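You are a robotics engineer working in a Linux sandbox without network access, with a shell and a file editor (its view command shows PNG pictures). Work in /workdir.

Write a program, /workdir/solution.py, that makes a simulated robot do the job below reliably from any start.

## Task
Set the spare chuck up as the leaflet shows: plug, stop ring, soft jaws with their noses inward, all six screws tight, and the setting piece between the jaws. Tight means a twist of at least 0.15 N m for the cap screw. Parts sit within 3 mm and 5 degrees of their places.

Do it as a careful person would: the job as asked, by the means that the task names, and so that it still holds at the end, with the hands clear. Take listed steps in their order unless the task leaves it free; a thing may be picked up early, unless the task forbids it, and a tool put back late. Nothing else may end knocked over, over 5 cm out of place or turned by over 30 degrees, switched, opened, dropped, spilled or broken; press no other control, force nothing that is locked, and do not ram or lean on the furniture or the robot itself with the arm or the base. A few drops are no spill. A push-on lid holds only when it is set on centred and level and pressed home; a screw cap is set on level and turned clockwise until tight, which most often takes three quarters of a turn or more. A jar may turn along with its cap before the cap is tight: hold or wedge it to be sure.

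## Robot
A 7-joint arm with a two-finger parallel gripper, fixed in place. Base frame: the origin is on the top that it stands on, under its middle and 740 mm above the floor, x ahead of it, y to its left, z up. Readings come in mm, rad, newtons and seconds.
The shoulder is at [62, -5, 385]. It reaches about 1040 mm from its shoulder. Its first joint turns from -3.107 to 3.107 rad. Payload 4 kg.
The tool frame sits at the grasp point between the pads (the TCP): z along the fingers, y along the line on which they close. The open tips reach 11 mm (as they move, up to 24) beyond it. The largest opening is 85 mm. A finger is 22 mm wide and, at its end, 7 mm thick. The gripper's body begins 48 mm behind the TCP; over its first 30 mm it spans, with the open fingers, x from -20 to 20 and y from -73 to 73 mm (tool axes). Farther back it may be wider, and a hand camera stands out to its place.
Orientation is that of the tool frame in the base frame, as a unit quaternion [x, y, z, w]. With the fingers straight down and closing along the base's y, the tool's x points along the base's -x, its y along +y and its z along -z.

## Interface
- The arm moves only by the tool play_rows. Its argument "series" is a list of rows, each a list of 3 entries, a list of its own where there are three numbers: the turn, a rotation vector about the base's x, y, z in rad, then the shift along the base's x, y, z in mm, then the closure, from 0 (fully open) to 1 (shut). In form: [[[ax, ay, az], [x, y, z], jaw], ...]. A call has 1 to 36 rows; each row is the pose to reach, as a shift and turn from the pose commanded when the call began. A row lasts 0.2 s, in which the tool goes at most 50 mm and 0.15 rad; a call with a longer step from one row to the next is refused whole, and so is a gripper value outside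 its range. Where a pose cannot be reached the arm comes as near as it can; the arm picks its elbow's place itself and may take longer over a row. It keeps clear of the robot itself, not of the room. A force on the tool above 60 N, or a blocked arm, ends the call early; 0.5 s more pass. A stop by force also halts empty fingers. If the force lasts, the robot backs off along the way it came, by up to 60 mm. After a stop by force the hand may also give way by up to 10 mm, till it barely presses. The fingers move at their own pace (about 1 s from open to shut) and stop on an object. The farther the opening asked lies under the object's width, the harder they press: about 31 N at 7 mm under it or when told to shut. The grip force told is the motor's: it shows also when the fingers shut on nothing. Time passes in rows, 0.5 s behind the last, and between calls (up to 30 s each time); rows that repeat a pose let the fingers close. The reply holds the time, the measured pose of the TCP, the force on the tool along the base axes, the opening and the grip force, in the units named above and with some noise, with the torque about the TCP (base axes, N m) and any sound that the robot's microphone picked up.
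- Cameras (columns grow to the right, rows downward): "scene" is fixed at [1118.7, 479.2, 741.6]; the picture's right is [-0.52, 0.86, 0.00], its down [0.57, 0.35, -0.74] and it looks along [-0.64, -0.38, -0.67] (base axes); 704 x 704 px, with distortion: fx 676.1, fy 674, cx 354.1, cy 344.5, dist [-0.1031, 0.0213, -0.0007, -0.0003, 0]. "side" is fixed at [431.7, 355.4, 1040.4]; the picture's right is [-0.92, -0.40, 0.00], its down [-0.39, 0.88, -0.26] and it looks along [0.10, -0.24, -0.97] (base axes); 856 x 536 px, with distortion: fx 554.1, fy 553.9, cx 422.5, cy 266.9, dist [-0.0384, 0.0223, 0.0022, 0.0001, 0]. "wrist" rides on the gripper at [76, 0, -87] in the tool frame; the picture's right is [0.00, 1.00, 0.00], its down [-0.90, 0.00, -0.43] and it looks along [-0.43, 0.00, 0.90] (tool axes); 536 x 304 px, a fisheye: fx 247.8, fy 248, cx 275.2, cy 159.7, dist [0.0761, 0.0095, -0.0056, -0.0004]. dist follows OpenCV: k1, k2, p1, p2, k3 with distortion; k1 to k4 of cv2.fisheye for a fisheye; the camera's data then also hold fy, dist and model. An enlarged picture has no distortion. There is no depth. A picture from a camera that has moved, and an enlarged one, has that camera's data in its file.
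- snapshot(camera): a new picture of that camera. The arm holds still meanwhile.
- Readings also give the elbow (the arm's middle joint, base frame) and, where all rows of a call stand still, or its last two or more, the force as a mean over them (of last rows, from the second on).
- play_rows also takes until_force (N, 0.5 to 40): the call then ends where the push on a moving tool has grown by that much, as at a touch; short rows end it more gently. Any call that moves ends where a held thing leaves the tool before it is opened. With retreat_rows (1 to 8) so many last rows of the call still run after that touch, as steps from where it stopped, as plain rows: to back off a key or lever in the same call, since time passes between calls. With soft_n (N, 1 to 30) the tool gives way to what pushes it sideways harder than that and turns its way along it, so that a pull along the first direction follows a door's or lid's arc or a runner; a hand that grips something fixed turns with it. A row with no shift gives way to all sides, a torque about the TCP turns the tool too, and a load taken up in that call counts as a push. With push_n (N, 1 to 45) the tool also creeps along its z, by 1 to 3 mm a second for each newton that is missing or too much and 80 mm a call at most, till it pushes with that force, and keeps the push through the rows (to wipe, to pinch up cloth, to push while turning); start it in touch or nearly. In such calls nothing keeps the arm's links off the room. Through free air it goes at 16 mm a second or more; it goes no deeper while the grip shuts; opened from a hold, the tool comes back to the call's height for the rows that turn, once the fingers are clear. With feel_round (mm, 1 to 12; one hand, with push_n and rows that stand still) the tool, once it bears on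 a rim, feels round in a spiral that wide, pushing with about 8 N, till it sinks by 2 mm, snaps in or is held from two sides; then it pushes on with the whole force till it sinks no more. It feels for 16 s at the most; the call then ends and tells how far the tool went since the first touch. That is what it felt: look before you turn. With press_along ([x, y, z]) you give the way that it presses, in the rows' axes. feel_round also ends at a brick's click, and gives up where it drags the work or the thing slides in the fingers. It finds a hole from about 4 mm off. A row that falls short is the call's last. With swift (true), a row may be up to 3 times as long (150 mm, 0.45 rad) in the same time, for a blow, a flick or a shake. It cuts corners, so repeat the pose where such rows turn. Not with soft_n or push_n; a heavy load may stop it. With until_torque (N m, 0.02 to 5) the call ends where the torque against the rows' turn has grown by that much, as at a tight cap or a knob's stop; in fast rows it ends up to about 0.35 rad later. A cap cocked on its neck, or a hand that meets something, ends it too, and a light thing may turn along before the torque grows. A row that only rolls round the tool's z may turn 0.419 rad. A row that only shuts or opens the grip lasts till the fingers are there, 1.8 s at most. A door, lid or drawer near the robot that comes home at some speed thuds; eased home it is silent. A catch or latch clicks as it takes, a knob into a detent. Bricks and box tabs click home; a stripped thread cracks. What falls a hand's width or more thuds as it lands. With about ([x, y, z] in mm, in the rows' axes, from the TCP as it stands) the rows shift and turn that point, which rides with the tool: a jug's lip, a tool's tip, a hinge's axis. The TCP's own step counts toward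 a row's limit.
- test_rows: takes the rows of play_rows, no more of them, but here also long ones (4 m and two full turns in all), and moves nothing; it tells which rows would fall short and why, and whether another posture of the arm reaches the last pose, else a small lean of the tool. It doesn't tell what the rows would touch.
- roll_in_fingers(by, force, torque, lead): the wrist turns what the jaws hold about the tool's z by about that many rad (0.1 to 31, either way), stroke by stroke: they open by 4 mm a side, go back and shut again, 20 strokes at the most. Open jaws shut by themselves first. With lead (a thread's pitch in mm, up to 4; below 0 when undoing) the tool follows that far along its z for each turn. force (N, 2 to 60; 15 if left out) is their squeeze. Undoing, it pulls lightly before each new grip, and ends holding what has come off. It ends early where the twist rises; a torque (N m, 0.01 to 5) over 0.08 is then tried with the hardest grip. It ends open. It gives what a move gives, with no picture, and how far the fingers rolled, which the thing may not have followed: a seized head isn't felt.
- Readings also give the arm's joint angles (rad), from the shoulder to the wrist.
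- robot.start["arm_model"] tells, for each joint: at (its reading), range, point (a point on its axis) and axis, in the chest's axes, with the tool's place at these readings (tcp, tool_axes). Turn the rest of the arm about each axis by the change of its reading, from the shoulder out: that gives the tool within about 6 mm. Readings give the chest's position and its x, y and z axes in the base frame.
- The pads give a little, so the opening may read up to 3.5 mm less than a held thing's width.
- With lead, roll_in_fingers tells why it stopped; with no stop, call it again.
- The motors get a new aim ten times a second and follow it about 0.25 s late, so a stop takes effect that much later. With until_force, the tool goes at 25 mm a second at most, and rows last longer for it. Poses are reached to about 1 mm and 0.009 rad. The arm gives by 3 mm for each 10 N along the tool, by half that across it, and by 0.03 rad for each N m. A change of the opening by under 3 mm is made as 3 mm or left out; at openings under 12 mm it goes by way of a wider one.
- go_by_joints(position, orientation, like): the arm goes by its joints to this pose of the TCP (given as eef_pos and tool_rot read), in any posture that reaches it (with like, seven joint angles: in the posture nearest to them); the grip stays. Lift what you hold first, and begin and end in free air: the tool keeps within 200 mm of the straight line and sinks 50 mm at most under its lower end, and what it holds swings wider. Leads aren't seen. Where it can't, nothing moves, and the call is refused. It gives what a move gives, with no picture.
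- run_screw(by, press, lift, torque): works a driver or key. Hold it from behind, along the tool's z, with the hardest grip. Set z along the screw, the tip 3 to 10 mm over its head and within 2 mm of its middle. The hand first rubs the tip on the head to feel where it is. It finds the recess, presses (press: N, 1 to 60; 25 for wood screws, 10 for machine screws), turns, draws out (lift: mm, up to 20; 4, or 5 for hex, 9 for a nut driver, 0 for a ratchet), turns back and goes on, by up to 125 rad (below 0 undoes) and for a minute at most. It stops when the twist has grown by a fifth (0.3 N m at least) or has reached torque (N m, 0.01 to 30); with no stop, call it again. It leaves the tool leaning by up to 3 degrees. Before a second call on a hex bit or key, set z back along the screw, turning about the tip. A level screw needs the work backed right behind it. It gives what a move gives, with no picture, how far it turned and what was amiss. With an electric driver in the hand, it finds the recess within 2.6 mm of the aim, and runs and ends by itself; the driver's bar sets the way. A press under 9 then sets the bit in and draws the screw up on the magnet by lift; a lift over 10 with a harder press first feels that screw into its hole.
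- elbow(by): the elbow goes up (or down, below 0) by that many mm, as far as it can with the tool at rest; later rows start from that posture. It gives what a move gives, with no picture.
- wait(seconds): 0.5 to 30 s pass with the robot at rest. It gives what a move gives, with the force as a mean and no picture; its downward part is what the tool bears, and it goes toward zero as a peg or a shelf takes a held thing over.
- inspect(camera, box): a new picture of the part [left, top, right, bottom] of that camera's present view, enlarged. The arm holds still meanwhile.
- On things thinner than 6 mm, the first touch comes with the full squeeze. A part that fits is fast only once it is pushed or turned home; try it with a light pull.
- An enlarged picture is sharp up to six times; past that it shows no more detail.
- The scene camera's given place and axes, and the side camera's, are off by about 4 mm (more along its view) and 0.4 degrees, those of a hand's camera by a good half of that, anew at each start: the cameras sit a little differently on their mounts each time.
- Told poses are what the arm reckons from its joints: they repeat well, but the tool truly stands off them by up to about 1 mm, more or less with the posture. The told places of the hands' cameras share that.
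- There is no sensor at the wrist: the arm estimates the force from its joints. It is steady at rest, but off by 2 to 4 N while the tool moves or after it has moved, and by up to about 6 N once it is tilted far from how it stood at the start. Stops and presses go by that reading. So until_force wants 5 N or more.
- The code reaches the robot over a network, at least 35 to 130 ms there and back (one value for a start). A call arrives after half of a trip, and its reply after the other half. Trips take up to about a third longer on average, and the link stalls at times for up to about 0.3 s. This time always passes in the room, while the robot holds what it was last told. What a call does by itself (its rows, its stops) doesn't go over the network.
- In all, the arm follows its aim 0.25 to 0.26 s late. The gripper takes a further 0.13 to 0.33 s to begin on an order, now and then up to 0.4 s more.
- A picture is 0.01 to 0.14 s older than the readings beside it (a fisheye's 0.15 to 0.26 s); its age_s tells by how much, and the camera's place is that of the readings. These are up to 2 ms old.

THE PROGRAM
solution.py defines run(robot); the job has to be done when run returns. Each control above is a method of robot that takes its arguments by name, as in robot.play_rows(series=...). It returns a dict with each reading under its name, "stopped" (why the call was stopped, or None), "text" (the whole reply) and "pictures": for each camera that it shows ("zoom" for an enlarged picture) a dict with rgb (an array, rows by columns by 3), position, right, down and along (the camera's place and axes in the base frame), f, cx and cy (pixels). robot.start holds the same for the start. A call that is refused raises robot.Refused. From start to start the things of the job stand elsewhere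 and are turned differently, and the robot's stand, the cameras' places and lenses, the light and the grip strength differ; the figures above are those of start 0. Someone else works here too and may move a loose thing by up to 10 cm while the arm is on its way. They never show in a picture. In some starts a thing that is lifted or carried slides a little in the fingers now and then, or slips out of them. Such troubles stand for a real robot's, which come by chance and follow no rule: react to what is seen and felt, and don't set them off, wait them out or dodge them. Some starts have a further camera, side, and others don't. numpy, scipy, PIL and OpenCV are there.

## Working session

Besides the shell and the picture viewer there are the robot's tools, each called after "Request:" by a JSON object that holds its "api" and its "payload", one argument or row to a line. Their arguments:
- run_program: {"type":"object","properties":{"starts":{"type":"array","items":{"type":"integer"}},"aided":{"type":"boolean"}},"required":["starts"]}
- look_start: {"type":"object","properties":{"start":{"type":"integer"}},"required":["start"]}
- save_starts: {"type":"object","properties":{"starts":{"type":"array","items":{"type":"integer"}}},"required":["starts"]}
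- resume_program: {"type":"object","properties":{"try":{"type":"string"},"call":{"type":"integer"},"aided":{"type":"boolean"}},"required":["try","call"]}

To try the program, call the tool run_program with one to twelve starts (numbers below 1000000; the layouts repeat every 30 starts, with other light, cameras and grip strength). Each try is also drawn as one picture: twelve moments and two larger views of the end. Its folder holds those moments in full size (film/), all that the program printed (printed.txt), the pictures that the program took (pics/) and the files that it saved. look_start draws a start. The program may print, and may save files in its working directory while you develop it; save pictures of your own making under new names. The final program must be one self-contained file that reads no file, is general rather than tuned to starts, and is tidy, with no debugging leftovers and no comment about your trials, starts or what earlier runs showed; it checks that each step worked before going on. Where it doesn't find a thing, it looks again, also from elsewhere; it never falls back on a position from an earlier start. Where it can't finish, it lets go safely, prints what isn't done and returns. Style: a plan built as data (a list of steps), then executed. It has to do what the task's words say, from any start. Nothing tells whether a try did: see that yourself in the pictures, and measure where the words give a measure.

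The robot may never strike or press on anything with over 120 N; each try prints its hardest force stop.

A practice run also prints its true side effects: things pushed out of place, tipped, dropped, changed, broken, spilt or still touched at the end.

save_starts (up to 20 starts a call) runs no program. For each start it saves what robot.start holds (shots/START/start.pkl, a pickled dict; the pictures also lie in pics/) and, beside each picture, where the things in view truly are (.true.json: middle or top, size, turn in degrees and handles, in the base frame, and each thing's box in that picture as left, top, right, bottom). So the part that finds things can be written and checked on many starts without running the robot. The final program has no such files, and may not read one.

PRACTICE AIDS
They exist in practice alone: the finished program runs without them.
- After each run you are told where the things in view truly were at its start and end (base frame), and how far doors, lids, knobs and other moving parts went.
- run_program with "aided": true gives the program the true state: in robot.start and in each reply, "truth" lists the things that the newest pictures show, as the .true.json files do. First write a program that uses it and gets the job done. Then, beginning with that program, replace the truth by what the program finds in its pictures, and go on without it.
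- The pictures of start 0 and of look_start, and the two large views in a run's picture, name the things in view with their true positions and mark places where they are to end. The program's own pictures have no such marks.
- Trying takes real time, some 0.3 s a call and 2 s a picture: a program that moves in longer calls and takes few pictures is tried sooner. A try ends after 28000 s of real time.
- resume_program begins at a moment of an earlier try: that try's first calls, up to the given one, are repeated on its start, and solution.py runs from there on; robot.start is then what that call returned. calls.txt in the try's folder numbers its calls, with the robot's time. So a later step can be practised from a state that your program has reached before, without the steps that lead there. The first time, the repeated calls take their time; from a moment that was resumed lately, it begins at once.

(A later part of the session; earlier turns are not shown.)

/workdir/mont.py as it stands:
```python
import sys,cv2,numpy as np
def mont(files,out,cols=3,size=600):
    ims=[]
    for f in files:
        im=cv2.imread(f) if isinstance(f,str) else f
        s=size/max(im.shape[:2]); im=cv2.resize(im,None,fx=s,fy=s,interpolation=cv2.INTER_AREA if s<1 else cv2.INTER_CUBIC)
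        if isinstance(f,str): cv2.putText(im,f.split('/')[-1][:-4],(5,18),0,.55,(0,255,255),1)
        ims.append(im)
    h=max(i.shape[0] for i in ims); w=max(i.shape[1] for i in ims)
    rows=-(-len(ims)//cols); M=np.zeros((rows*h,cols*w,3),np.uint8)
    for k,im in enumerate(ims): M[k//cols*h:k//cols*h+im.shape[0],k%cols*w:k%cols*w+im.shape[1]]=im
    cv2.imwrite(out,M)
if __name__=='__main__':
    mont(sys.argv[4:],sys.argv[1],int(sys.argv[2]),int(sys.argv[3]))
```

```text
    #412 t1111.9 play3 [827.1 -80.8  75. ] yaw-181 tilt-12 e[ 0.1 -0.1  0.3] F[0.0, -0.1, -2.3] Mz-0.16 w54.8 q3,7[0.  0.1]  
    #413 t1113.7 play4 [804.7 -80.2 179.3] yaw-181 tilt-12 e[ 0.  -0.1 -0.4] F[0.1, 0.2, -1.0] Mz-0.03 w54.8 q3,7[0.  0.1]  
    #414 t1117.9 go_b [474.4 -93.5 179.6] yaw-150 tilt-12 e[-0.  -0.3 -0.1] F[-0.5, 0.7, -2.9] Mz-0.33 w54.8 q3,7[0.  1.2]  
    #415 t1118.9 play2 [477.  -91.8 163.2] yaw-150 tilt-12 e[-0.4 -0.3 -0.5] F[-0.4, 0.0, -2.2] Mz-0.30 w54.8 q3,7[-0.   1.2]  
  o047 check_hold PIECE q0.85 at [478.74 -90.48 119.79] rv[ 0.6 -0.2 29.7] d[-0.33  0.03 -1.38] dr[0.2 0.4 0. ]
    #417 t1120.5 play3 [478.  -90.8 154.2] yaw-150 tilt-12 e[ 0.   0.2 -0.2] F[-1.3, -0.4, -1.1] Mz-0.18 w54.8 q3,7[-0.   1.2]  
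    #418 t1123.6 play10 [477.7 -90.7 130.3] yaw-150 tilt-12 e[-0.3  0.3  3.4] F[-0.2, -0.3, -1.4] Mz-0.13 w54.8 q3,7[-0.   1.2] stopped in row 10: the force on the tool changed by as much as was asked; the commanded pose now lies on the row's line, as far along as the 
    #419 t1125.1 play1 [477.8 -90.7 130.3] yaw-150 tilt-12 e[-0.2  0.3  0. ] F[0.0, -0.4, 0.7] Mz-0.15 w62.4 q3,7[-0.   1.2]  
    #420 t1126.3 play3 [477.8 -90.2 176.1] yaw-150 tilt-12 e[-0.2  0.8  0.8] F[-0.3, -0.1, 0.1] Mz-0.22 w62.4 q3,7[0.  1.2]  
  o048 fit_part PIECE q0.99 at [479.93 -89.84  87.45] rv[ 0.2 -0.4 28.9] d[0.07 0.2  1.44] dr[ 0.2 -0.3 -0.7]
== take the hand clear  (call 421, t 1126, wall 987)
    #422 t1127.6 play3 [464.  -98.1 250.3] yaw-150 tilt-12 e[-0.4  0.3  0.2] F[-0.3, 0.4, 1.5] Mz-0.34 w62.4 q3,7[0.1 1.1]  
The chuck is set up.
wall 988.0926988124847 cpu 23.346088956

start 29: the program ran to its end; ended at 1200 s after 464 calls; force stops 0; side effects: none; picture: runs/016_start29/film.png
truly, at the start (base frame, mm): bore plug middle [78.0, -813.0, 15.0], turned -69.0 degrees; stop ring middle [-28.0, -780.0, 8.0], turned -55.0 degrees; setting piece middle [-39.0, -209.0, 20.0], turned -123.0 degrees; soft jaw middle [148.0, -686.0, 14.0], turned -12.0 degrees; soft jaw middle [3.0, -671.0, 14.0], turned 77.0 degrees; soft jaw middle [-88.0, -691.0, 14.0], turned -85.0 degrees; cap screw middle [133.0, -337.0, 23.0], turned -90.0 degrees; cap screw middle [133.0, -305.0, 23.0], turned -90.0 degrees; cap screw middle [133.0, -273.0, 23.0], turned -90.0 degrees; cap screw middle [97.0, -337.0, 23.0], turned -90.0 degrees; cap screw middle [97.0, -305.0, 23.0], turned -90.0 degrees; cap screw middle [97.0, -273.0, 23.0], turned -90.0 degrees; t-handle hex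 key middle [-50.0, -320.0, 64.0], turned 90.0 degrees; leaflet middle [-329.0, -469.0, 133.0], turned 88.0 degrees
truly, at the end (base frame, mm): bore plug middle [-10.0, -520.0, 69.0], turned 117.0 degrees; stop ring middle [-10.0, -520.0, 78.0], turned -76.0 degrees; setting piece middle [-10.0, -520.0, 106.0], turned -109.0 degrees; soft jaw middle [19.0, -570.0, 93.0], turned -60.0 degrees; soft jaw middle [-68.0, -520.0, 93.0], turned 180.0 degrees; soft jaw middle [19.0, -470.0, 93.0], turned 60.0 degrees; cap screw middle [13.0, -480.0, 89.0], turned 86.0 degrees; cap screw middle [-56.0, -520.0, 89.0], turned 76.0 degrees; cap screw middle [13.0, -560.0, 89.0], turned 122.0 degrees; cap screw middle [27.0, -456.0, 89.0], turned 107.0 degrees; cap screw middle [-84.0, -520.0, 89.0], turned 99.0 degrees; cap screw middle [27.0, -584.0, 89.0], turned 94.0 degrees; t-handle hex key middle [-50.0, -320.0, 64.0], turned 89.0 degrees; leaflet middle [-329.0, -469.0, 133.0], turned 88.0 degrees
-0.1] Mz-0.02 w25.2 q3,7[0.  0.4]  
    #448 t1176.3 play3 [ -50.4 -319.3  170. ] yaw89 tilt-0 e[-0.3  0.6  0.4] F[-2.0, -0.2, 1.0] Mz-0.06 w25.2 q3,7[0.  0.4]  
== put the setting piece between the jaws  (call 448, t 1176, wall 1059)
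    #449 t1177.9 go_b [ -33.6 -224.9  160.5] yaw-253 tilt6 e[ 0.2 -0.3  0.5] F[-0.8, -2.4, -0.7] Mz0.03 w25.2 q3,7[0.  0.5]  
    #450 t1179.8 play4 [ -35.8 -216.9   89. ] yaw-253 tilt6 e[0.2 0.5 0.4] F[-1.7, -1.0, 0.7] Mz0.06 w69.2 q3,7[0.1 0.5]  
  o056 examine PIECE q0.64 at [ -38.87 -209.36    0.  ] rv[-0.  -0.   0.7] d[-1.05  2.32  0.  ] dr[-0.  -0.  -1.5]
     colour 1.00
    #452 t1182.8 play10 [ -38.4 -210.7   43.8] yaw-254 tilt6 e[ 0.1 -0.1 -0.1] F[-0.1, -0.6, 1.3] Mz0.01 w69.2 q3,7[0.1 0.4]  
    #453 t1184.5 play1 [ -38.2 -210.6   44. ] yaw-254 tilt6 e[ 0.3 -0.   0.1] F[-0.3, -0.6, 1.8] Mz-0.03 w55.1 q3,7[0.1 0.4]  
    #454 t1185.5 play2 [ -38.3 -210.6   73.9] yaw-254 tilt6 e[ 0.2 -0.   0. ] F[0.4, -1.3, -2.5] Mz-0.17 w55.1 q3,7[0.1 0.4]  
    #455 t1187.2 play4 [ -35.1 -221.3  179.6] yaw-254 tilt6 e[ 0.5 -0.1  0.7] F[-0.7, -2.1, -2.0] Mz-0.09 w55.1 q3,7[-0.   0.5]  
    #456 t1190.4 go_b [  -8.2 -523.2  179.4] yaw-241 tilt6 e[ 0.3 -0.2  0.5] F[-1.4, -0.8, -1.8] Mz0.01 w55.1 q3,7[-0.   0.6]  
    #457 t1191.4 play2 [  -9.1 -521.1  162.7] yaw-241 tilt6 e[ 0.3  0.4 -0.2] F[-1.5, -2.1, -0.5] Mz-0.10 w55.1 q3,7[-0.   0.6]  
  o057 check_hold PIECE q0.93 at [ -10.02 -520.03  119.17] rv[-0.4  0.2 14.4] d[-0.22  0.03 -0.32] dr[ 0.   0.4 -0. ]
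    #459 t1192.9 play3 [  -9.4 -521.5  154.3] yaw-241 tilt7 e[-0.2  0.3 -0.2] F[-0.4, -1.2, -1.7] Mz-0.10 w55.1 q3,7[0.  0.6]  
    #460 t1195.8 play10 [  -9.1 -521.6  130.2] yaw-241 tilt7 e[0.1 0.2 3.2] F[0.2, -1.9, -0.6] Mz0.03 w55.1 q3,7[0.  0.6] stopped in row 10: the force on the tool changed by as much as was asked; the commanded pose now lies on the row's line, as far along as the 
    #461 t1197.0 play1 [  -9.1 -521.7  130.4] yaw-241 tilt7 e[0.1 0.1 0.2] F[0.2, -2.0, 1.7] Mz0.02 w61.9 q3,7[0.  0.6]  
    #462 t1198.2 play3 [  -8.9 -521.9  175.8] yaw-241 tilt6 e[ 0.3 -0.1  0.6] F[-0.9, -1.3, -0.3] Mz-0.14 w61.6 q3,7[0.  0.6]  
  o058 fit_part PIECE q0.87 at [  -9.93 -520.61   87.3 ] rv[-0.4 -0.1 14.2] d[ 0.09 -0.02  1.3 ] dr[-0.3 -0.3 -0.4]
== take the hand clear  (call 463, t 1198, wall 1079)
    #464 t1199.5 play3 [  -4.7 -528.9  249.9] yaw-241 tilt6 e[0.2 0.1 0.4] F[-0.4, -1.1, -0.7] Mz-0.08 w61.6 q3,7[0.  0.6]  
The chuck is set up.
wall 1079.632393360138 cpu 29.33334509
```

```bash
cd /workdir && for s in 3 4 6 7 9 10 11 13 14 17 29; do echo "--- $s"; grep -n "Trying\|heard\|left the tool\|touch_off" runs/016_start$s/printed.txt | cut -c1-150; done
```

```text
--- 3
76:    #67 t103.6 play4 [ 365.1 -247.8  165.4] yaw-162 tilt-0 e[-0.4  0.2  0.8] F[1.7, 1.0, 1.3] Mz0.07 w0.0 q3,7[-0.  1.] stopped in row 4: the held 
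78:Trying to set soft jaw 1, nose inward: the soft jaw slipped out of the fingers.
269:  touch_off 3.1668132348298315
293:Trying to tighten screw 1: the key has shifted in the fingers.
305:  touch_off 1.2884331543622238
345:Trying to tighten screw 2: the key has shifted in the fingers.
357:  touch_off -1.3432144241269413
395:Trying to tighten screw 2: the key has shifted in the fingers.
407:  touch_off -1.2162247783685558
409:    #341 t688.3 go_b [479.4 -16.7 263.5] yaw-84 tilt-0 e[-0.4 -0.7 -0.2] F[-0.1, 1.8, 2.1] Mz0.11 w0.0 q3,7[-0.   1.7] the held thing left the too
410:    #342 t689.4 wait [479.4 -16.7 263.5] yaw-84 tilt-0 e[0. 0. 0.] F[0.1, 1.7, 2.1] Mz0.10 w0.0 q3,7[-0.   1.7]  ['heard: thud, thud, thud']
411:Trying to tighten screw 2: the key slipped out of the fingers.
--- 4
12:Trying to find and measure the chuck: the chuck could not be measured.
227:Trying to put in screw 5: no screw was found.
256:Trying to put in screw 5: no screw was found.
285:Trying to put in screw 5: no screw was found.
--- 6
44:    #37 t72.2 play3 [817.9 -81.9 127.9] yaw-180 tilt-12 e[0.2 0.1 0.2] F[0.7, -1.5, 0.1] Mz0.08 w25.9 q3,7[-0.   0.1] stopped in row 3: the held th
46:Trying to put the stop ring on the plug: the stop ring slipped out of the fingers.
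78:    #66 t128.0 go_b [654.8  53.1 164.6] yaw-267 tilt-0 e[83.5 33.6  0. ] F[1.5, -0.6, -0.8] Mz0.05 w0.0 q3,7[ 0.  -1.6] the held thing left the too
80:Trying to set soft jaw 1, nose inward: the soft jaw slipped out of the fingers.
106:    #89 t162.5 play4 [738.8 -23.3 164.2] yaw-150 tilt0 e[-0.1 -0.1 -0.4] F[1.2, -0.6, -0.1] Mz0.11 w0.0 q3,7[-0.   0.6] stopped in row 4: the held
108:Trying to set soft jaw 2, nose inward: the soft jaw slipped out of the fingers.
155:    #131 t239.2 play2 [336.6 132.4  84.9] yaw-166 tilt0 e[-0.3 -0.2 -0. ] F[0.6, -2.0, 0.0] Mz0.06 w0.0 q3,7[ 0.  -0.1] stopped in row 2: the held
157:Trying to put in screw 1: the screw slipped out of the fingers.
275:Trying to put in screw 6: no screw was found.
304:Trying to put in screw 6: no screw was found.
333:Trying to put in screw 6: no screw was found.
--- 7
230:  touch_off -0.9162626131151939
--- 9
236:  touch_off -0.8252809322812311
294:Trying to tighten screw 1: the key has shifted in the fingers.
305:  touch_off -3.7407446681361307
351:    #290 t548.5 go_b [583.1  26.2 263.4] yaw-78 tilt-0 e[-0.6 -0.6 -0.1] F[-0.3, 0.8, 0.7] Mz0.04 w0.0 q3,7[0.  1.7] the held thing left the tool;
353:Trying to tighten screw 2: the key slipped out of the fingers.
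382:Trying to tighten screw 2: no key was found.
411:Trying to tighten screw 2: no key was found.
--- 10
230:  touch_off -0.6744921847910206
--- 11
100:    #88 t137.2 go_b [613.6  94.7 164.8] yaw-163 tilt-0 e[144.7  75.    0.2] F[1.2, -0.7, 2.8] Mz0.00 w0.0 q3,7[0.  0.1] the held thing left the to
101:    #89 t138.3 wait [613.7  94.8 164.8] yaw-163 tilt-0 e[0.1 0.1 0. ] F[1.6, -0.9, 3.0] Mz0.02 w0.0 q3,7[0.  0.1]  ['heard: thud']
102:Trying to set soft jaw 2, nose inward: the soft jaw slipped out of the fingers.
152:Trying to set soft jaw 3, nose inward: no soft jaw was found.
181:Trying to set soft jaw 3, nose inward: no soft jaw was found.
210:Trying to set soft jaw 3, nose inward: no soft jaw was found.
--- 13
12:Trying to find and measure the chuck: the chuck could not be measured.
241:  touch_off -2.827815837711583
248:Trying to tighten screw 1: the key has shifted in the fingers.
260:  touch_off 10.835719738380902
359:Trying to tighten screw 2: the key has shifted in the fingers.
371:  touch_off -3.986387653649018
460:Trying to tighten screw 3: the key has shifted in the fingers.
473:  touch_off -4.164999594189055
497:    #406 t936.7 go_b [451.2  18.  295.2] yaw-153 tilt-1 e[ -4.8  -8.7 -20.6] F[1.0, -1.6, -0.2] Mz-0.25 w0.0 q3,7[0.4 0.6] the held thing left the
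499:Trying to tighten screw 4: the key slipped out of the fingers.
525:Trying to tighten screw 4: the arm was stopped: the arm was blocked (forearm on something outside); the commanded pose is now the measured one.
529:Trying to tighten screw 4: the arm was stopped: the force on the tool passed its limit at 60 N (the readings are from after the stop); the command
--- 14
234:  touch_off -1.0184796710352089
578:Trying to put the setting piece between the jaws: the robot refused go_by_joints: it found no way there; nothing moved.
--- 17
229:  touch_off -1.707765727796243
--- 29
257:  touch_off -2.0260190345932045
```

```bash
cd /workdir && f(){ sed -n "$2p" runs/016_start$1/printed.txt | sed 's/stopped in row/row/; s/the force on the tool changed.*/FORCE/; s/; the commanded.*//; s/ F\[[^]]*\]//; s/q3,7\[[^]]*\]//' | cut -c1-135; }; echo S3; f 3 71,84; echo S6; f 6 39,50;  f 6 73,84; f 6 101,110; f 6 150,160; echo S11; f 11 93,102
```

```text
S3
  o022 examine JAW q0.79 at [ 364.52 -248.34   -0.  ] rv[-0.  -0.  17.7] d[-1.87  0.46 -0.  ] dr[ 0.  -0.  -0.5]
     colour 0.94
    #64 t99.6 play10 [ 365.6 -247.9   29.4] yaw-162 tilt0 e[ 0.1  0.1 -0.2] Mz0.04 w43.6   
    #65 t101.0 play1 [ 365.6 -247.9   29.6] yaw-162 tilt0 e[0.1 0.1 0. ] Mz0.05 w30.0   
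    #66 t102.0 play2 [ 365.3 -247.6   59.4] yaw-162 tilt0 e[-0.2  0.4 -0.2] Mz0.02 w30.0   
    #67 t103.6 play4 [ 365.1 -247.8  165.4] yaw-162 tilt-0 e[-0.4  0.2  0.8] Mz0.07 w0.0  row 4: the held thing left the tool
    #68 t104.7 wait [ 365.1 -247.8  165.4] yaw-162 tilt0 e[0. 0. 0.] Mz0.07 w0.0   
Trying to set soft jaw 1, nose inward: the soft jaw slipped out of the fingers.
== set soft jaw 1, nose inward  (call 68, t 105, wall 123)
    #69 t106.9 go_b [ 282.3 -214.3   74.5] yaw-181 tilt-0 e[-0.4 -0.2 -0.1] Mz0.08 w0.0   
    #70 t108.7 play1 [ 282.5 -214.3   74.5] yaw-181 tilt-0 e[-0.2 -0.2 -0.1] Mz0.07 w44.4   
  o023 examine JAW q0.17 at [ 295.06 -221.95   -0.  ] rv[ -0.    0.  -91.3] d[11.33 -7.81 -0.  ] dr[ 0.   0.  89.6]
     colour 0.00
    #72 t112.1 go_b [320.2   6.4  74.2] yaw-148 tilt-0 e[-0.5 -0.2 -0.4] Mz-0.06 w44.4   
S6
  o011 examine RING q0.98 at [836.14 -81.88   0.  ] rv[  0.    0.  -74.6] d[2.76 2.6  0.  ] dr[ 0.   0.  -1.2]
     colour 0.90
    #34 t67.9 play10 [832.3 -82.7  27. ] yaw-179 tilt-12 e[-0.3 -0.8 -0.7] Mz0.17 w63.5   
    #35 t69.7 play1 [832.7 -81.8  27.6] yaw-180 tilt-12 e[ 0.1  0.1 -0.1] Mz0.12 w50.0   
    #36 t70.7 play2 [832.3 -81.7  57.8] yaw-180 tilt-12 e[-0.3  0.2  0.1] Mz0.14 w50.0   
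    #37 t72.2 play3 [817.9 -81.9 127.9] yaw-180 tilt-12 e[0.2 0.1 0.2] Mz0.08 w25.9  row 3: the held thing left the tool
    #38 t73.3 wait [817.8 -81.8 127.9] yaw-180 tilt-12 e[-0.1  0.1  0. ] Mz0.08 w0.0   
Trying to put the stop ring on the plug: the stop ring slipped out of the fingers.
== put the stop ring on the plug  (call 38, t 73, wall 77)
    #39 t78.4 go_b [493.1 -24.2 226.9] yaw-150 tilt-25 e[0.  0.2 0.4] Mz0.01 w0.0   
    #40 t80.5 play1 [493.  -24.3 226.1] yaw-150 tilt-25 e[-0.1  0.1 -0.4] Mz0.00 w85.1   
  scan 0.1s ['key [323. -52.] 0.50', 'setting piece [ 166. -100.] 0.52', 'soft jaw [735. 103.] 0.70', 'soft jaw [588. 168.] 0.65', 'sof
     colour 0.94
    #62 t119.5 play10 [734.9 105.7  29.7] yaw-180 tilt-0 e[-0.   0.1  0.1] Mz0.06 w44.8   
    #63 t120.9 play1 [735.  105.7  29.5] yaw-180 tilt-0 e[ 0.1  0.1 -0.1] Mz0.06 w30.1   
    #64 t121.8 play2 [733.9 105.6  59.1] yaw-180 tilt0 e[-1.  -0.  -0.5] Mz0.05 w30.1   
    #65 t123.2 play4 [734.1 105.4 164.5] yaw-180 tilt0 e[-0.8 -0.2 -0.1] Mz0.11 w30.1   
    #66 t128.0 go_b [654.8  53.1 164.6] yaw-267 tilt-0 e[83.5 33.6  0. ] Mz0.05 w0.0  the held thing left the tool
    #67 t129.1 wait [654.7  53.2 164.6] yaw-267 tilt-0 e[-0.1  0.1  0. ] Mz0.06 w0.0   
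Trying to set soft jaw 1, nose inward: the soft jaw slipped out of the fingers.
== set soft jaw 1, nose inward  (call 67, t 129, wall 121)
    #68 t132.9 go_b [588.9 168.4  74.5] yaw-193 tilt-0 e[-0.2  0.6 -0.1] Mz0.11 w0.0   
    #69 t134.5 play1 [589.  168.3  74.6] yaw-193 tilt-0 e[-0.1  0.5  0. ] Mz0.13 w43.6   
  o016 examine JAW q0.75 at [585.99 169.93  -0.  ] rv[ -0.   -0.  -11.2] d[-2.12  1.96 -0.  ] dr[-0.  -0.   1.1]
  o019 examine JAW q0.71 at [738.06 -23.71  -0.  ] rv[ 0. -0. 30.] d[ 0.91  1.69 -0.  ] dr[ 0.  -0.  -0.1]
     colour 0.91
    #86 t158.4 play10 [738.5 -23.1  29.1] yaw-150 tilt0 e[-0.4  0.1 -0.5] Mz0.04 w44.8   
    #87 t160.1 play1 [738.7 -23.1  29.6] yaw-150 tilt0 e[-0.2  0.1  0. ] Mz-0.01 w30.1   
    #88 t161.0 play2 [738.7 -22.7  59.4] yaw-150 tilt0 e[-0.2  0.5 -0.2] Mz0.01 w30.1   
    #89 t162.5 play4 [738.8 -23.3 164.2] yaw-150 tilt0 e[-0.1 -0.1 -0.4] Mz0.11 w0.0  row 4: the held thing left the tool
    #90 t163.6 wait [738.8 -23.3 164. ] yaw-150 tilt0 e[ 0.   0.  -0.2] Mz0.11 w0.0   
Trying to set soft jaw 2, nose inward: the soft jaw slipped out of the fingers.
== set soft jaw 2, nose inward  (call 90, t 164, wall 152)
    #91 t168.3 go_b [504.  -36.3 226.8] yaw-120 tilt-25 e[ 0.1 -0.2  0.3] Mz-0.02 w0.0   
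  o026 examine SCREW q0.63 at [336.87 132.55   6.  ] rv[  0.    0.  178.7] d[-3.41 -2.67  0.  ] dr[-0.  0. -1.]
     colour 1.00
    #128 t234.1 play3 [336.6 133.  100.1] yaw-166 tilt0 e[-0.3  0.4  0.2] Mz0.08 w21.6   
    #129 t236.6 play10 [336.4 133.1  54.9] yaw-166 tilt0 e[-0.5  0.5 -0. ] Mz0.07 w21.6   
    #130 t237.9 play1 [336.5 132.7  54.9] yaw-166 tilt0 e[-0.4  0.1 -0. ] Mz0.05 w12.8   
    #131 t239.2 play2 [336.6 132.4  84.9] yaw-166 tilt0 e[-0.3 -0.2 -0. ] Mz0.06 w0.0  row 2: the held thing left the tool
    #132 t240.2 wait [336.7 132.4  84.9] yaw-166 tilt0 e[0.1 0.  0. ] Mz0.03 w0.0   
Trying to put in screw 1: the screw slipped out of the fingers.
== put in screw 1  (call 132, t 240, wall 224)
    #133 t241.4 go_b [339.3  99.   99.9] yaw-165 tilt-0 e[-0.8 -0.2 -0. ] Mz0.13 w0.0   
    #134 t242.8 play1 [339.3  99.   99.9] yaw-165 tilt-0 e[-0.8 -0.2 -0. ] Mz0.14 w22.0   
S11
    #82 t126.7 play1 [638.4 115.8  74.3] yaw-193 tilt0 e[ 0.2 -0.2 -0.3] Mz0.16 w43.6   
  o026 examine JAW q0.75 at [636.97 116.59  -0.  ] rv[  0.   -0.  -13.2] d[-0.21  0.38 -0.  ] dr[-0.  -0.   0.2]
     colour 0.89
    #84 t129.8 play10 [638.  116.6  29.8] yaw-193 tilt0 e[0.1 0.2 0.2] Mz0.11 w43.6   
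    #85 t131.6 play1 [638.  116.6  30. ] yaw-193 tilt0 e[0.1 0.2 0.4] Mz0.05 w30.0   
    #86 t132.6 play2 [637.5 116.5  59.7] yaw-193 tilt0 e[-0.4  0.1  0.1] Mz0.01 w30.0   
    #87 t134.0 play4 [636.9 116.7 164.5] yaw-193 tilt0 e[-1.   0.3 -0.1] Mz0.06 w30.0   
    #88 t137.2 go_b [613.6  94.7 164.8] yaw-163 tilt-0 e[144.7  75.    0.2] Mz0.00 w0.0  the held thing left the tool
    #89 t138.3 wait [613.7  94.8 164.8] yaw-163 tilt-0 e[0.1 0.1 0. ] Mz0.02 w0.0   ['heard: thud']
Trying to set soft jaw 2, nose inward: the soft jaw slipped out of the fingers.
```

```bash
cd /workdir && for s in 3 9 13; do echo "--- $s"; grep  "sight_key\|touch_off\|  tap\|== ti\|Trying\|left the" runs/016_start$s/printed.txt | sed 's/  tap floor \[.*\] yaw/ /; s/height//; s/ at \[.*\] rv\[[^]]*\]//; s/ F\[.*//' | cut -c1-90 | tr '\n' ';' | sed 's/==/\n==/g'; echo; done
```

```text
--- 3
    #67 t103.6 play4 [ 365.1 -247.8  165.4] yaw-162 tilt-0 e[-0.4  0.2  0.8];Trying to set soft jaw 1, nose inward: the soft jaw slipped out of the fingers.;  o054 sight_key KEY q0.80 d[-0.43  0.   -1.44] dr[ 0.3  0.2 -0.1];  o055 sight_key KEY q0.83 d[-1.07 -0.1   1.66] dr[-0.5 -0.2 -0. ];  touch_off 3.1668132348298315;
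== tighten screw 1  (call 237, t 391, wall 377);  274  -0.2;  274  3.4;  274  6.4;  274  3.3;  274  3.5;  274  8.3;Trying to tighten screw 1: the key has shifted in the fingers.;
== tighten screw 1  (call 252, t 434, wall 407);  o056 sight_key KEY q0.80 d[-0.35  0.11  2.29] dr[ 0.5 -0.1 -0. ];  o057 sight_key KEY q0.78 d[-0.68 -0.1   1.73] dr[-0.4 -0.7  0. ];  touch_off 1.2884331543622238;  274  0.0;  274  -0.1;  274  0.2;  274  0.1;  274  -0.0;  274  0.2;
== tighten screw 2  (call 288, t 561, wall 518);  278  10.3;Trying to tighten screw 2: the key has shifted in the fingers.;
== tighten screw 2  (call 293, t 574, wall 528);  o058 sight_key KEY q0.80 d[0.69 0.07 8.24] dr[ 0.1  0.7 -0.1];  o059 sight_key KEY q0.82 d[ 0.03 -0.06  8.46] dr[-0.1  0.1 -0.1];  touch_off -1.3432144241269413;  278  3.1;  288  3.2;  298  3.2;  308  3.2;  268  -0.3;  268  4.0;  268  3.7;  268  3.8;  268  3.9;  268  3.9;  273  7.2;Trying to tighten screw 2: the key has shifted in the fingers.;
== tighten screw 2  (call 329, t 656, wall 594);  o060 sight_key KEY q0.87 d[0.09 0.01 5.41] dr[0.  0.2 0. ];  o061 sight_key KEY q0.81 d[-0.47 -0.06  5.01] dr[-0.1 -0.4  0. ];  touch_off -1.2162247783685558;    #341 t688.3 go_b [479.4 -16.7 263.5] yaw-84 tilt-0 e[-0.4 -0.7 -0.2];Trying to tighten screw 2: the key slipped out of the fingers.;
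--- 9
  o044 sight_key KEY q0.70 d[-0.29  0.07  7.36] dr[-0.1 -0.2 -0.1];  o045 sight_key KEY q0.66 d[ 0.29 -0.04  9.33] dr[ 0.   0.3 -0.2];  touch_off -0.8252809322812311;
== tighten screw 1  (call 208, t 324, wall 313);  282  6.1;  292  6.0;  302  5.2;  312  2.1;  272  5.9;  262  6.0;  282  6.2;  282  6.0;  282  6.0;  282  6.1;  287  6.0;  297  6.1;  307  2.1;  317  5.7;  277  6.1;  267  5.8;  282  5.9;  282  7.3;Trying to tighten screw 1: the key has shifted in the fingers.;
== tighten screw 1  (call 245, t 391, wall 359);  o046 sight_key KEY q0.68 d[-0.38  0.05  5.51] dr[ 0.  -0.3  0. ];  o047 sight_key KEY q0.73 d[ 0.16 -0.03  7.37] dr[ 0.1  0.2 -0.1];  touch_off -3.7407446681361307;  282  3.4;  292  3.2;  302  -0.5;  302  0.1;  302  0.1;  302  0.1;  302  0.1;  302  -0.2;  302  0.3;
== tighten screw 2  (call 288, t 541, wall 486);    #290 t548.5 go_b [583.1  26.2 263.4] yaw-78 tilt-0 e[-0.6 -0.6 -0.1];Trying to tighten screw 2: the key slipped out of the fingers.;
== tighten screw 2  (call 291, t 550, wall 491);Trying to tighten screw 2: no key was found.;
== tighten screw 2  (call 318, t 595, wall 523);Trying to tighten screw 2: no key was found.;
--- 13
Trying to find and measure the chuck: the chuck could not be measured.;  o044 sight_key KEY q0.66 d[ 0.28 -0.03  2.62] dr[-0.1 -0.2 -0. ];  o045 sight_key KEY q0.67 d[-0.65  0.02  2.67] dr[ 0.1 -0.   0. ];  touch_off -2.827815837711583;
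== tighten screw 1  (call 214, t 354, wall 319);  281  13.3;Trying to tighten screw 1: the key has shifted in the fingers.;
== tighten screw 1  (call 217, t 370, wall 329);  o046 sight_key KEY q0.63 d[ 0.66  0.05 -1.14] dr[ 0.  -0.2 -0.1];  o047 sight_key KEY q0.64 d[-0.35 -0.03 -0.73] dr[ 0.   0.2 -0. ];  touch_off 10.835719738380902;  282  3.4;  292  3.3;  302  3.0;  312  -0.4;  312  0.1;  312  0.1;  312  -0.0;  312  0.1;  312  0.1;  312  -0.0;
== tighten screw 2  (call 263, t 526, wall 453);  283  3.2;  293  3.1;  303  3.2;  313  3.1;  273  2.5;  263  -0.4;  263  0.1;  263  0.2;  263  -0.1;  263  0.2;  263  0.1;  263  8.4;Trying to tighten screw 2: the key has shifted in the fingers.;
== tighten screw 2  (call 302, t 657, wall 571);  o048 sight_key KEY q0.68 d[-0.25  0.02  7.56] dr[-0.  -0.7  0.2];  o049 sight_key KEY q0.71 d[-1.34 -0.02  7.6 ] dr[ 0.  -0.6  0.2];  touch_off -3.986387653649018;  283  3.7;  293  3.6;  303  3.5;  313  3.2;  273  3.3;  263  0.0;
== tighten screw 3  (call 330, t 720, wall 626);  282  3.3;  292  3.2;  302  3.3;  312  3.4;  272  -0.1;  272  -0.2;  272  0.1;  272  -0.0;  272  -0.0;  272  0.4;  272  4.1;  272  4.3;  272  4.2;  272  4.3;  272  4.5;  277  7.7;Trying to tighten screw 3: the key has shifted in the fingers.;
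== tighten screw 3  (call 377, t 866, wall 748);  o050 sight_key KEY q0.71 d[0.18 0.03 8.39] dr[-0.  -0.2  0.2];  o051 sight_key KEY q0.70 d[-0.88 -0.01  8.34] dr[ 0.  -0.1  0.1];  touch_off -4.164999594189055;  282  3.5;  292  3.7;  302  3.6;  312  3.5;  272  -0.1;
== tighten screw 4  (call 404, t 928, wall 796);    #406 t936.7 go_b [451.2  18.  295.2] yaw-153 tilt-1 e[ -4.8  -8.7 -20.6];Trying to tighten screw 4: the key slipped out of the fingers.;
== tighten screw 4  (call 407, t 938, wall 802);Trying to tighten screw 4: the arm was stopped: the arm was blocked (forearm on something ;
== tighten screw 4  (call 431, t 974, wall 826);Trying to tighten screw 4: the arm was stopped: the force on the tool passed its limit at ;
```

```bash
cd /workdir && grep -h " chuck \[" runs/016_start*/printed.txt | cut -c1-130; grep -n "survey" runs/016_start{4,5,13}/printed.txt | cut -c1-170; grep -A1 "examine SCREW" runs/016_start4/printed.txt | cut -c1-130 | head -24; ls runs/016_start5
```

```text
  chuck [520.38 -10.44  -0.  ] rv[-0.1 -0.  29.6] mount [ 74.96  -0.97 -89.92] rv[-19.7 -20.   89. ] q0.77
  chuck [519.92 -10.02  -0.  ] rv[-0.1  0.  30. ] mount [ 78.06  -0.21 -93.61] rv[-19.6 -19.6  88.7] q0.76
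  chuck [519.52 -10.24   0.  ] rv[ 0.2 -0.6 29.5] mount [ 73.77  -0.08 -89.8 ] rv[-19.6 -19.2  88.5] q0.35
  chuck [519.59  -9.76  -0.  ] rv[-0.   0.  29.7] mount [ 77.05   1.89 -91.46] rv[-19.5 -19.7  88.5] q0.76
  chuck [339.52 395.9   -0.  ] rv[-0.1 -0.  74.7] mount [ 76.25  -0.12 -94.23] rv[-19.6 -19.8  88.7] q0.75
  chuck [479.7  -89.99   0.  ] rv[ 0.1 -0.  89.6] mount [ 73.65  -0.21 -86.4 ] rv[-19.7 -20.1  88.9] q0.78
  chuck [ -10.18 -520.66    0.  ] rv[-0.1  0.1 59.6] mount [ 72.52   0.07 -87.81] rv[-19.4 -19.8  88.6] q0.77
  chuck [479.58 -90.92   0.  ] rv[ 0.  -0.  89.8] mount [ 72.62  -0.3  -83.73] rv[-19.4 -20.   88.4] q0.77
  chuck [521.01 -12.27   0.  ] rv[-0.2 -0.3 29.9] mount [ 75.08   0.35 -90.02] rv[-19.9 -20.1  88.3] q0.34
  chuck [520.39 -10.14   0.  ] rv[-0.2 -0.2 30.2] mount [ 72.72   2.19 -90.55] rv[-19.7 -20.   88.2] q0.75
  chuck [408.65 330.85  -0.  ] rv[-0.  -0.2 75.2] mount [ 76.77   0.   -89.57] rv[-20.  -19.7  88.5] q0.32
  chuck [405.96 321.11   0.  ] rv[ 0.3 -0.2 75.1] mount [ 77.99   0.86 -89.  ] rv[-20.2 -20.2  88.3] q0.30
  chuck [408.55 330.73  -0.  ] rv[ 0.1 -0.1 75.3] mount [ 76.82  -0.04 -89.72] rv[-19.9 -19.7  88.4] q0.32
  chuck [520.22  -9.97  -0.  ] rv[ 0.1 -0.  30.1] mount [ 75.26   1.05 -90.08] rv[-19.5 -19.5  88.3] q0.81
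  chuck [445.04 289.96   0.  ] rv[ 0.1 -0.  74.3] mount [ 73.72  -1.9  -87.08] rv[-19.5 -19.9  89.2] q0.80
  chuck [519.71 -10.61   0.  ] rv[-0.   0.1 30.2] mount [ 75.07  -0.95 -84.29] rv[-19.6 -19.8  88.3] q0.80
runs/016_start4/printed.txt:4:  o001 survey CHUCK q0.38 at [520.5  -14.37   0.  ] rv[-0.   0.  29.6] d[2.16 0.47 0.  ] dr[-0.   0.  29.6]
runs/016_start4/printed.txt:16:  o002 survey CHUCK q0.59 at [518.08  -9.47   0.  ] rv[-0.  -0.  29.9] d[-0.27  5.38  0.  ] dr[-0.  -0.  29.9]
runs/016_start4/printed.txt:24:  o003 survey CHUCK q0.59 at [519.71 -13.67  -0.  ] rv[-0.  -0.  29.3] d[-0.71 -3.54  0.  ] dr[-0.  -0.1 -0.8]
runs/016_start4/printed.txt:25:  o004 survey CHUCK q0.72 at [520.63  -9.61   0.  ] rv[-0.   0.  29.9] d[0.25 0.55 0.  ] dr[-0.   0.  -0.3]
runs/016_start4/printed.txt:26:  o005 survey PLATE q0.74 at [521.05 -10.41   0.  ] rv[-0.  -0.1 -0.5] d[ 2.93 -0.92  0.  ] dr[-0.  -0.1 -0.5]
runs/016_start5/printed.txt:4:  o001 survey CHUCK q0.48 at [409.13 331.09  -0.  ] rv[ 0.   0.  75.3] d[ 5.9   3.95 -0.  ] dr[ 0.   0.  75.3]
runs/016_start5/printed.txt:16:  o002 survey CHUCK q0.65 at [406.21 320.38   0.  ] rv[-0.   0.  75.1] d[ 2.98 -6.76 -0.  ] dr[-0.   0.  75.1]
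runs/016_start5/printed.txt:28:  o003 survey CHUCK q0.62 at [409.05 330.73  -0.  ] rv[-0.  -0.  75.2] d[ 5.81  3.59 -0.  ] dr[-0.  -0.  75.2]
runs/016_start13/printed.txt:4:  o001 survey CHUCK q0.34 at [518.27 -13.13   0.  ] rv[ 0.   0.  29.5] d[11.26 -3.42  0.  ] dr[ 0.   0.  29.5]
runs/016_start13/printed.txt:16:  o002 survey CHUCK q0.44 at [521.12  -8.86  -0.  ] rv[-0.   0.  29.6] d[14.11  0.87 -0.  ] dr[-0.   0.  29.6]
runs/016_start13/printed.txt:24:  o003 survey CHUCK q0.60 at [507.97  -8.58  -0.  ] rv[ 0.   0.  29.6] d[-11.59   1.16  -0.  ] dr[ 0.  0. -0.]
runs/016_start13/printed.txt:25:  o004 survey CHUCK q0.38 at [525.24 -13.77  -0.  ] rv[-0.  -0.  31.9] d[ 5.6  -3.96  0.  ] dr[-0.  -0.   2.2]
runs/016_start13/printed.txt:26:  o005 survey PLATE q0.52 at [520.46 -10.63  -0.  ] rv[ 0.1  0.  87.7] d[-0.63 -1.78 -0.  ] dr[ 0.1  0.  87.7]
  o024 examine SCREW q0.59 at [273.06  96.76   6.  ] rv[-0.   0.  -1.7] d[-0.12 -3.11  0.  ] dr[-0.   0.  -1.2]
     colour 0.97
--
  o025 examine SCREW q0.55 at [272.5   96.67   6.  ] rv[ 0.  -0.  -3.1] d[-0.55 -0.09  0.  ] dr[ 0.  -0.  -1.4]
     colour 1.00
--
  o028 examine SCREW q0.66 at [272.75 132.94   6.  ] rv[ 0.  -0.   0.9] d[-0.72 -2.93  0.  ] dr[ 0.  -0.   1.4]
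     colour 1.00
--
  o031 examine SCREW q0.63 at [304.75  97.16   6.  ] rv[0.  0.  0.5] d[-0.43 -2.44  0.  ] dr[0. 0. 1.]
     colour 0.26
--
  o032 examine SCREW q0.63 at [304.84 133.11   6.  ] rv[ 0.   0.  -0.1] d[-0.63 -2.49  0.  ] dr[0.  0.  0.4]
     colour 0.94
--
  o035 examine SCREW q0.60 at [336.73  97.21   6.  ] rv[0.  0.  1.7] d[-0.45 -2.13  0.  ] dr[0.  0.  2.2]
     colour 0.29
--
  o036 examine SCREW q0.59 at [336.73 133.13   6.  ] rv[0.  0.  0.5] d[-0.74 -2.21  0.  ] dr[0. 0. 1.]
     colour 0.94
calls.txt
film
film.png
fits.pkl
o001_survey_CHUCK.jpg
o002_survey_CHUCK.jpg
o003_survey_CHUCK.jpg
pics
printed.txt
solution.py
state000.pkl
state012.pkl
state024.pkl
```

```bash
cd /workdir && python3 mont.py tmp/a.png 4 450 runs/016_start5/o00[123]*.jpg runs/016_start5/pics/000_scene.png runs/016_start4/o001*.jpg $(ls runs/016_start4/*examine_SCREW.jpg | head -7)
```

```text
(no output)
```

View /workdir/tmp/a.png

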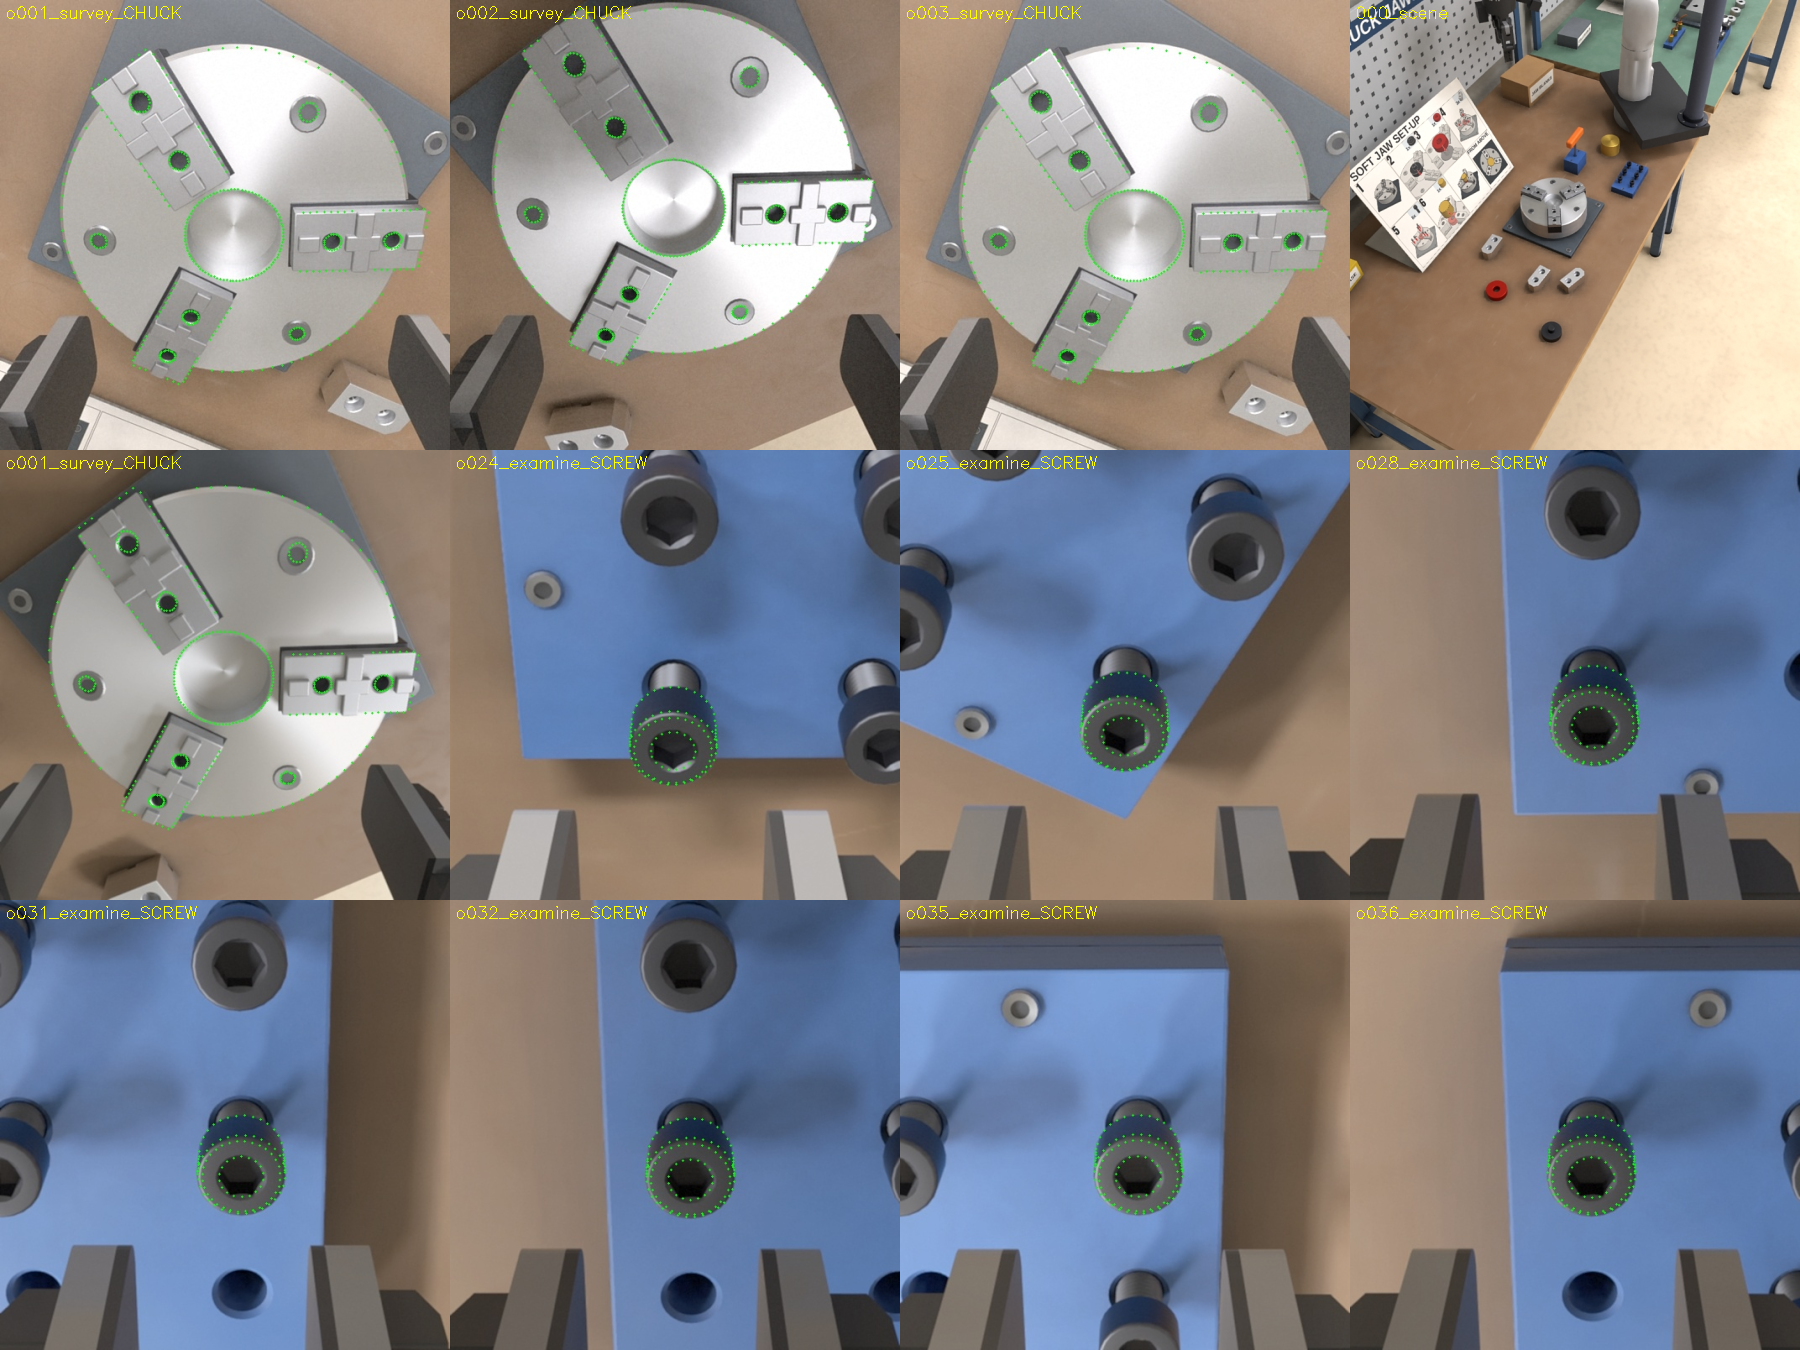

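```bash
cd /workdir
cat > tmp/st.py <<'EOF'
import re,glob,sys,numpy as np
np.set_printoptions(precision=2,suppress=True,linewidth=170)
D={}
for f in sorted(glob.glob('/workdir/runs/%s_start*/printed.txt'%sys.argv[1])):
    t=open(f).read(); row=[]
    for blk in t.split('\n==')[1:]:
        n=len(re.findall(' check_hold ',blk))
        if n>1: row.append((blk.split('(')[0].strip(),n))
    print(f.split('/')[-2],row)
    for m in re.finditer(r'o\d+ (\w+) (\w+) q([\d.]+) at .* d\[(.*?)\] dr\[(.*?)\]',t):
        D.setdefault((m[1],m[2]),[]).append([float(m[3]),*map(float,m[4].split()),*map(float,m[5].split())])
for k,v in sorted(D.items()):
    if k[0] in('survey','examine'): v=np.array(v); print(k,len(v),'q',np.sort(v[:,0])[[0,1,2,len(v)//2]]); continue
    v=np.array(v); print(k,len(v),'\n  med',np.median(v,0),'\n  min',v.min(0),'\n  max',v.max(0))
EOF
python3 tmp/st.py 016
```

```text
016_start10 []
016_start11 [('put the plug in the bore', 3)]
016_start13 []
016_start14 []
016_start17 []
016_start29 [('put the plug in the bore', 3)]
016_start3 [('put the plug in the bore', 3)]
016_start4 []
016_start5 []
016_start6 [('put in screw 5', 2)]
016_start7 []
016_start9 []
('check_hold', 'JAW') 32 
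  med [ 0.88 -0.72  0.09  0.65  0.    0.5   0.2 ] 
  min [ 0.69 -1.76  0.   -0.24 -0.2   0.   -0.3 ] 
  max [0.94 0.46 0.32 5.35 0.2  1.1  0.5 ]
('check_hold', 'KEY') 5 
  med [ 0.62 -2.17  0.06  2.13  0.1  -2.    0.1 ] 
  min [ 0.56 -5.24 -0.03  1.32 -0.1  -4.7  -0.2 ] 
  max [ 0.67 -1.07  0.1   4.13  0.1  -1.2   0.4 ]
('check_hold', 'PIECE') 5 
  med [ 0.93  0.18  0.12 -1.14 -0.1   0.4   0.  ] 
  min [ 0.85 -0.33  0.03 -1.38 -0.3   0.1  -0.  ] 
  max [ 0.94  0.43  0.17 -0.32  0.2   0.5   0.1 ]
('check_hold', 'PLUG') 17 
  med [ 0.81 -0.26  0.02  0.05  0.    0.1   0.  ] 
  min [ 0.75 -0.91 -0.05 -0.37 -0.2  -0.4  -0.  ] 
  max [0.9  0.83 0.23 0.74 0.2  7.6  0.1 ]
('check_hold', 'RING') 11 
  med [ 0.84 -0.06  0.09 -0.01  0.    0.3   0.  ] 
  min [ 0.79 -0.81 -0.   -0.93 -0.1  -0.9  -0.  ] 
  max [ 0.96  0.57  0.19  0.88  0.1   0.7  -0.  ]
('check_hold', 'SCREW') 58 
  med [ 0.72  0.44  0.02 -1.93  0.1  -1.4   0.  ] 
  min [ 0.66 -0.49 -0.27 -3.56 -0.8  -6.   -0.  ] 
  max [ 0.83  1.31  0.5  -1.06  0.6  -0.8  -0.  ]
('examine', 'JAW') 42 q [0.08 0.17 0.22 0.75]
('examine', 'KEY') 8 q [0.58 0.58 0.58 0.59]
('examine', 'PIECE') 6 q [0.32 0.44 0.55 0.59]
('examine', 'PLUG') 11 q [0.72 0.8  0.81 0.83]
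('examine', 'RING') 13 q [0.   0.88 0.88 0.96]
('examine', 'SCREW') 62 q [0.54 0.55 0.56 0.62]
('fit_part', 'JAW') 32 
  med [ 0.88  0.16 -0.01 -0.5  -0.15  0.15 -0.1 ] 
  min [ 0.54 -0.88 -2.45 -1.17 -1.5  -0.9  -0.3 ] 
  max [0.93 0.79 1.06 1.6  1.2  0.9  0.2 ]
('fit_part', 'PIECE') 5 
  med [ 0.88  0.09 -0.01  1.27  0.2  -0.3   0.  ] 
  min [ 0.85 -0.31 -0.26  1.09 -0.3  -0.3  -0.7 ] 
  max [0.99 0.48 0.21 1.44 0.8  0.1  0.2 ]
('fit_part', 'PLUG') 11 
  med [ 0.76  0.1  -0.02  0.9   0.    0.4   0.  ] 
  min [ 0.65 -0.61 -0.86  0.48 -0.5  -0.4  -0.4 ] 
  max [0.87 0.97 0.54 1.43 0.4  0.7  0.2 ]
('fit_part', 'RING') 11 
  med [ 0.92 -0.13  0.01  0.   -0.1  -0.2   0.3 ] 
  min [ 0.84 -0.35 -0.32 -0.57 -0.3  -0.4  -0.5 ] 
  max [0.98 0.31 0.3  0.46 0.3  0.1  0.6 ]
('fit_part', 'SCREW') 57 
  med [ 0.62 -0.15  0.03  0.58  0.1   0.4   0.  ] 
  min [ 0.51 -0.79 -0.88  0.26 -0.3  -0.2  -0.3 ] 
  max [0.76 0.6  0.74 0.82 0.5  0.6  0.2 ]
('sight_key', 'KEY') 30 
  med [ 0.73 -0.29 -0.01  2.08  0.   -0.1   0.  ] 
  min [ 0.63 -1.34 -0.1  -1.44 -0.5  -0.7  -0.2 ] 
  max [0.87 0.69 0.11 9.33 0.5  0.7  0.3 ]
('survey', 'CHUCK') 38 q [0.3  0.31 0.32 0.59]
('survey', 'PLATE') 11 q [0.52 0.62 0.63 0.69]
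('take_key', 'KEY_STAND') 8 
  med [ 0.69 -0.21  0.95  0.    0.    0.   -0.75] 
  min [ 0.58 -6.96 -2.84  0.   -0.    0.   -1.1 ] 
  max [ 0.72  1.9   5.13  0.   -0.    0.    0.1 ]
('xscene', 'CHUCK') 17 
  med [ 0.46 -0.18 -0.55 -1.92  0.    0.    0.  ] 
  min [ 0.29 -3.23 -4.02 -3.59  0.    0.    0.  ] 
  max [0.53 2.79 3.16 1.65 0.   0.   0.1 ]
('xside', 'CHUCK') 17 
  med [ 0.54 -0.1  -0.72 -0.16  0.    0.    0.  ] 
  min [ 0.19 -1.66 -0.96 -3.68 -0.   -0.   -0.  ] 
  max [ 0.68  0.76  1.23  4.03 -0.   -0.    0.1 ]
('xwrist', 'CHUCK') 17 
  med [ 0.59 -0.23  0.03 -0.11  0.    0.    0.  ] 
  min [ 0.52 -0.48 -0.49 -0.42 -0.1  -0.   -0.  ] 
  max [ 0.71  0.25  0.73  0.29  0.   -0.   -0.  ]
```

```bash
cd /workdir && python3 mont.py tmp/a.png 3 640 $(ls runs/016_start10/*PLUG.jpg | head -3) $(ls runs/016_start10/*check_hold_JAW.jpg | head -1) $(ls runs/016_start10/*check_hold_SCREW.jpg | head -1) $(ls runs/016_start10/*examine_KEY.jpg | head -1)
```

```text
(no output)
```

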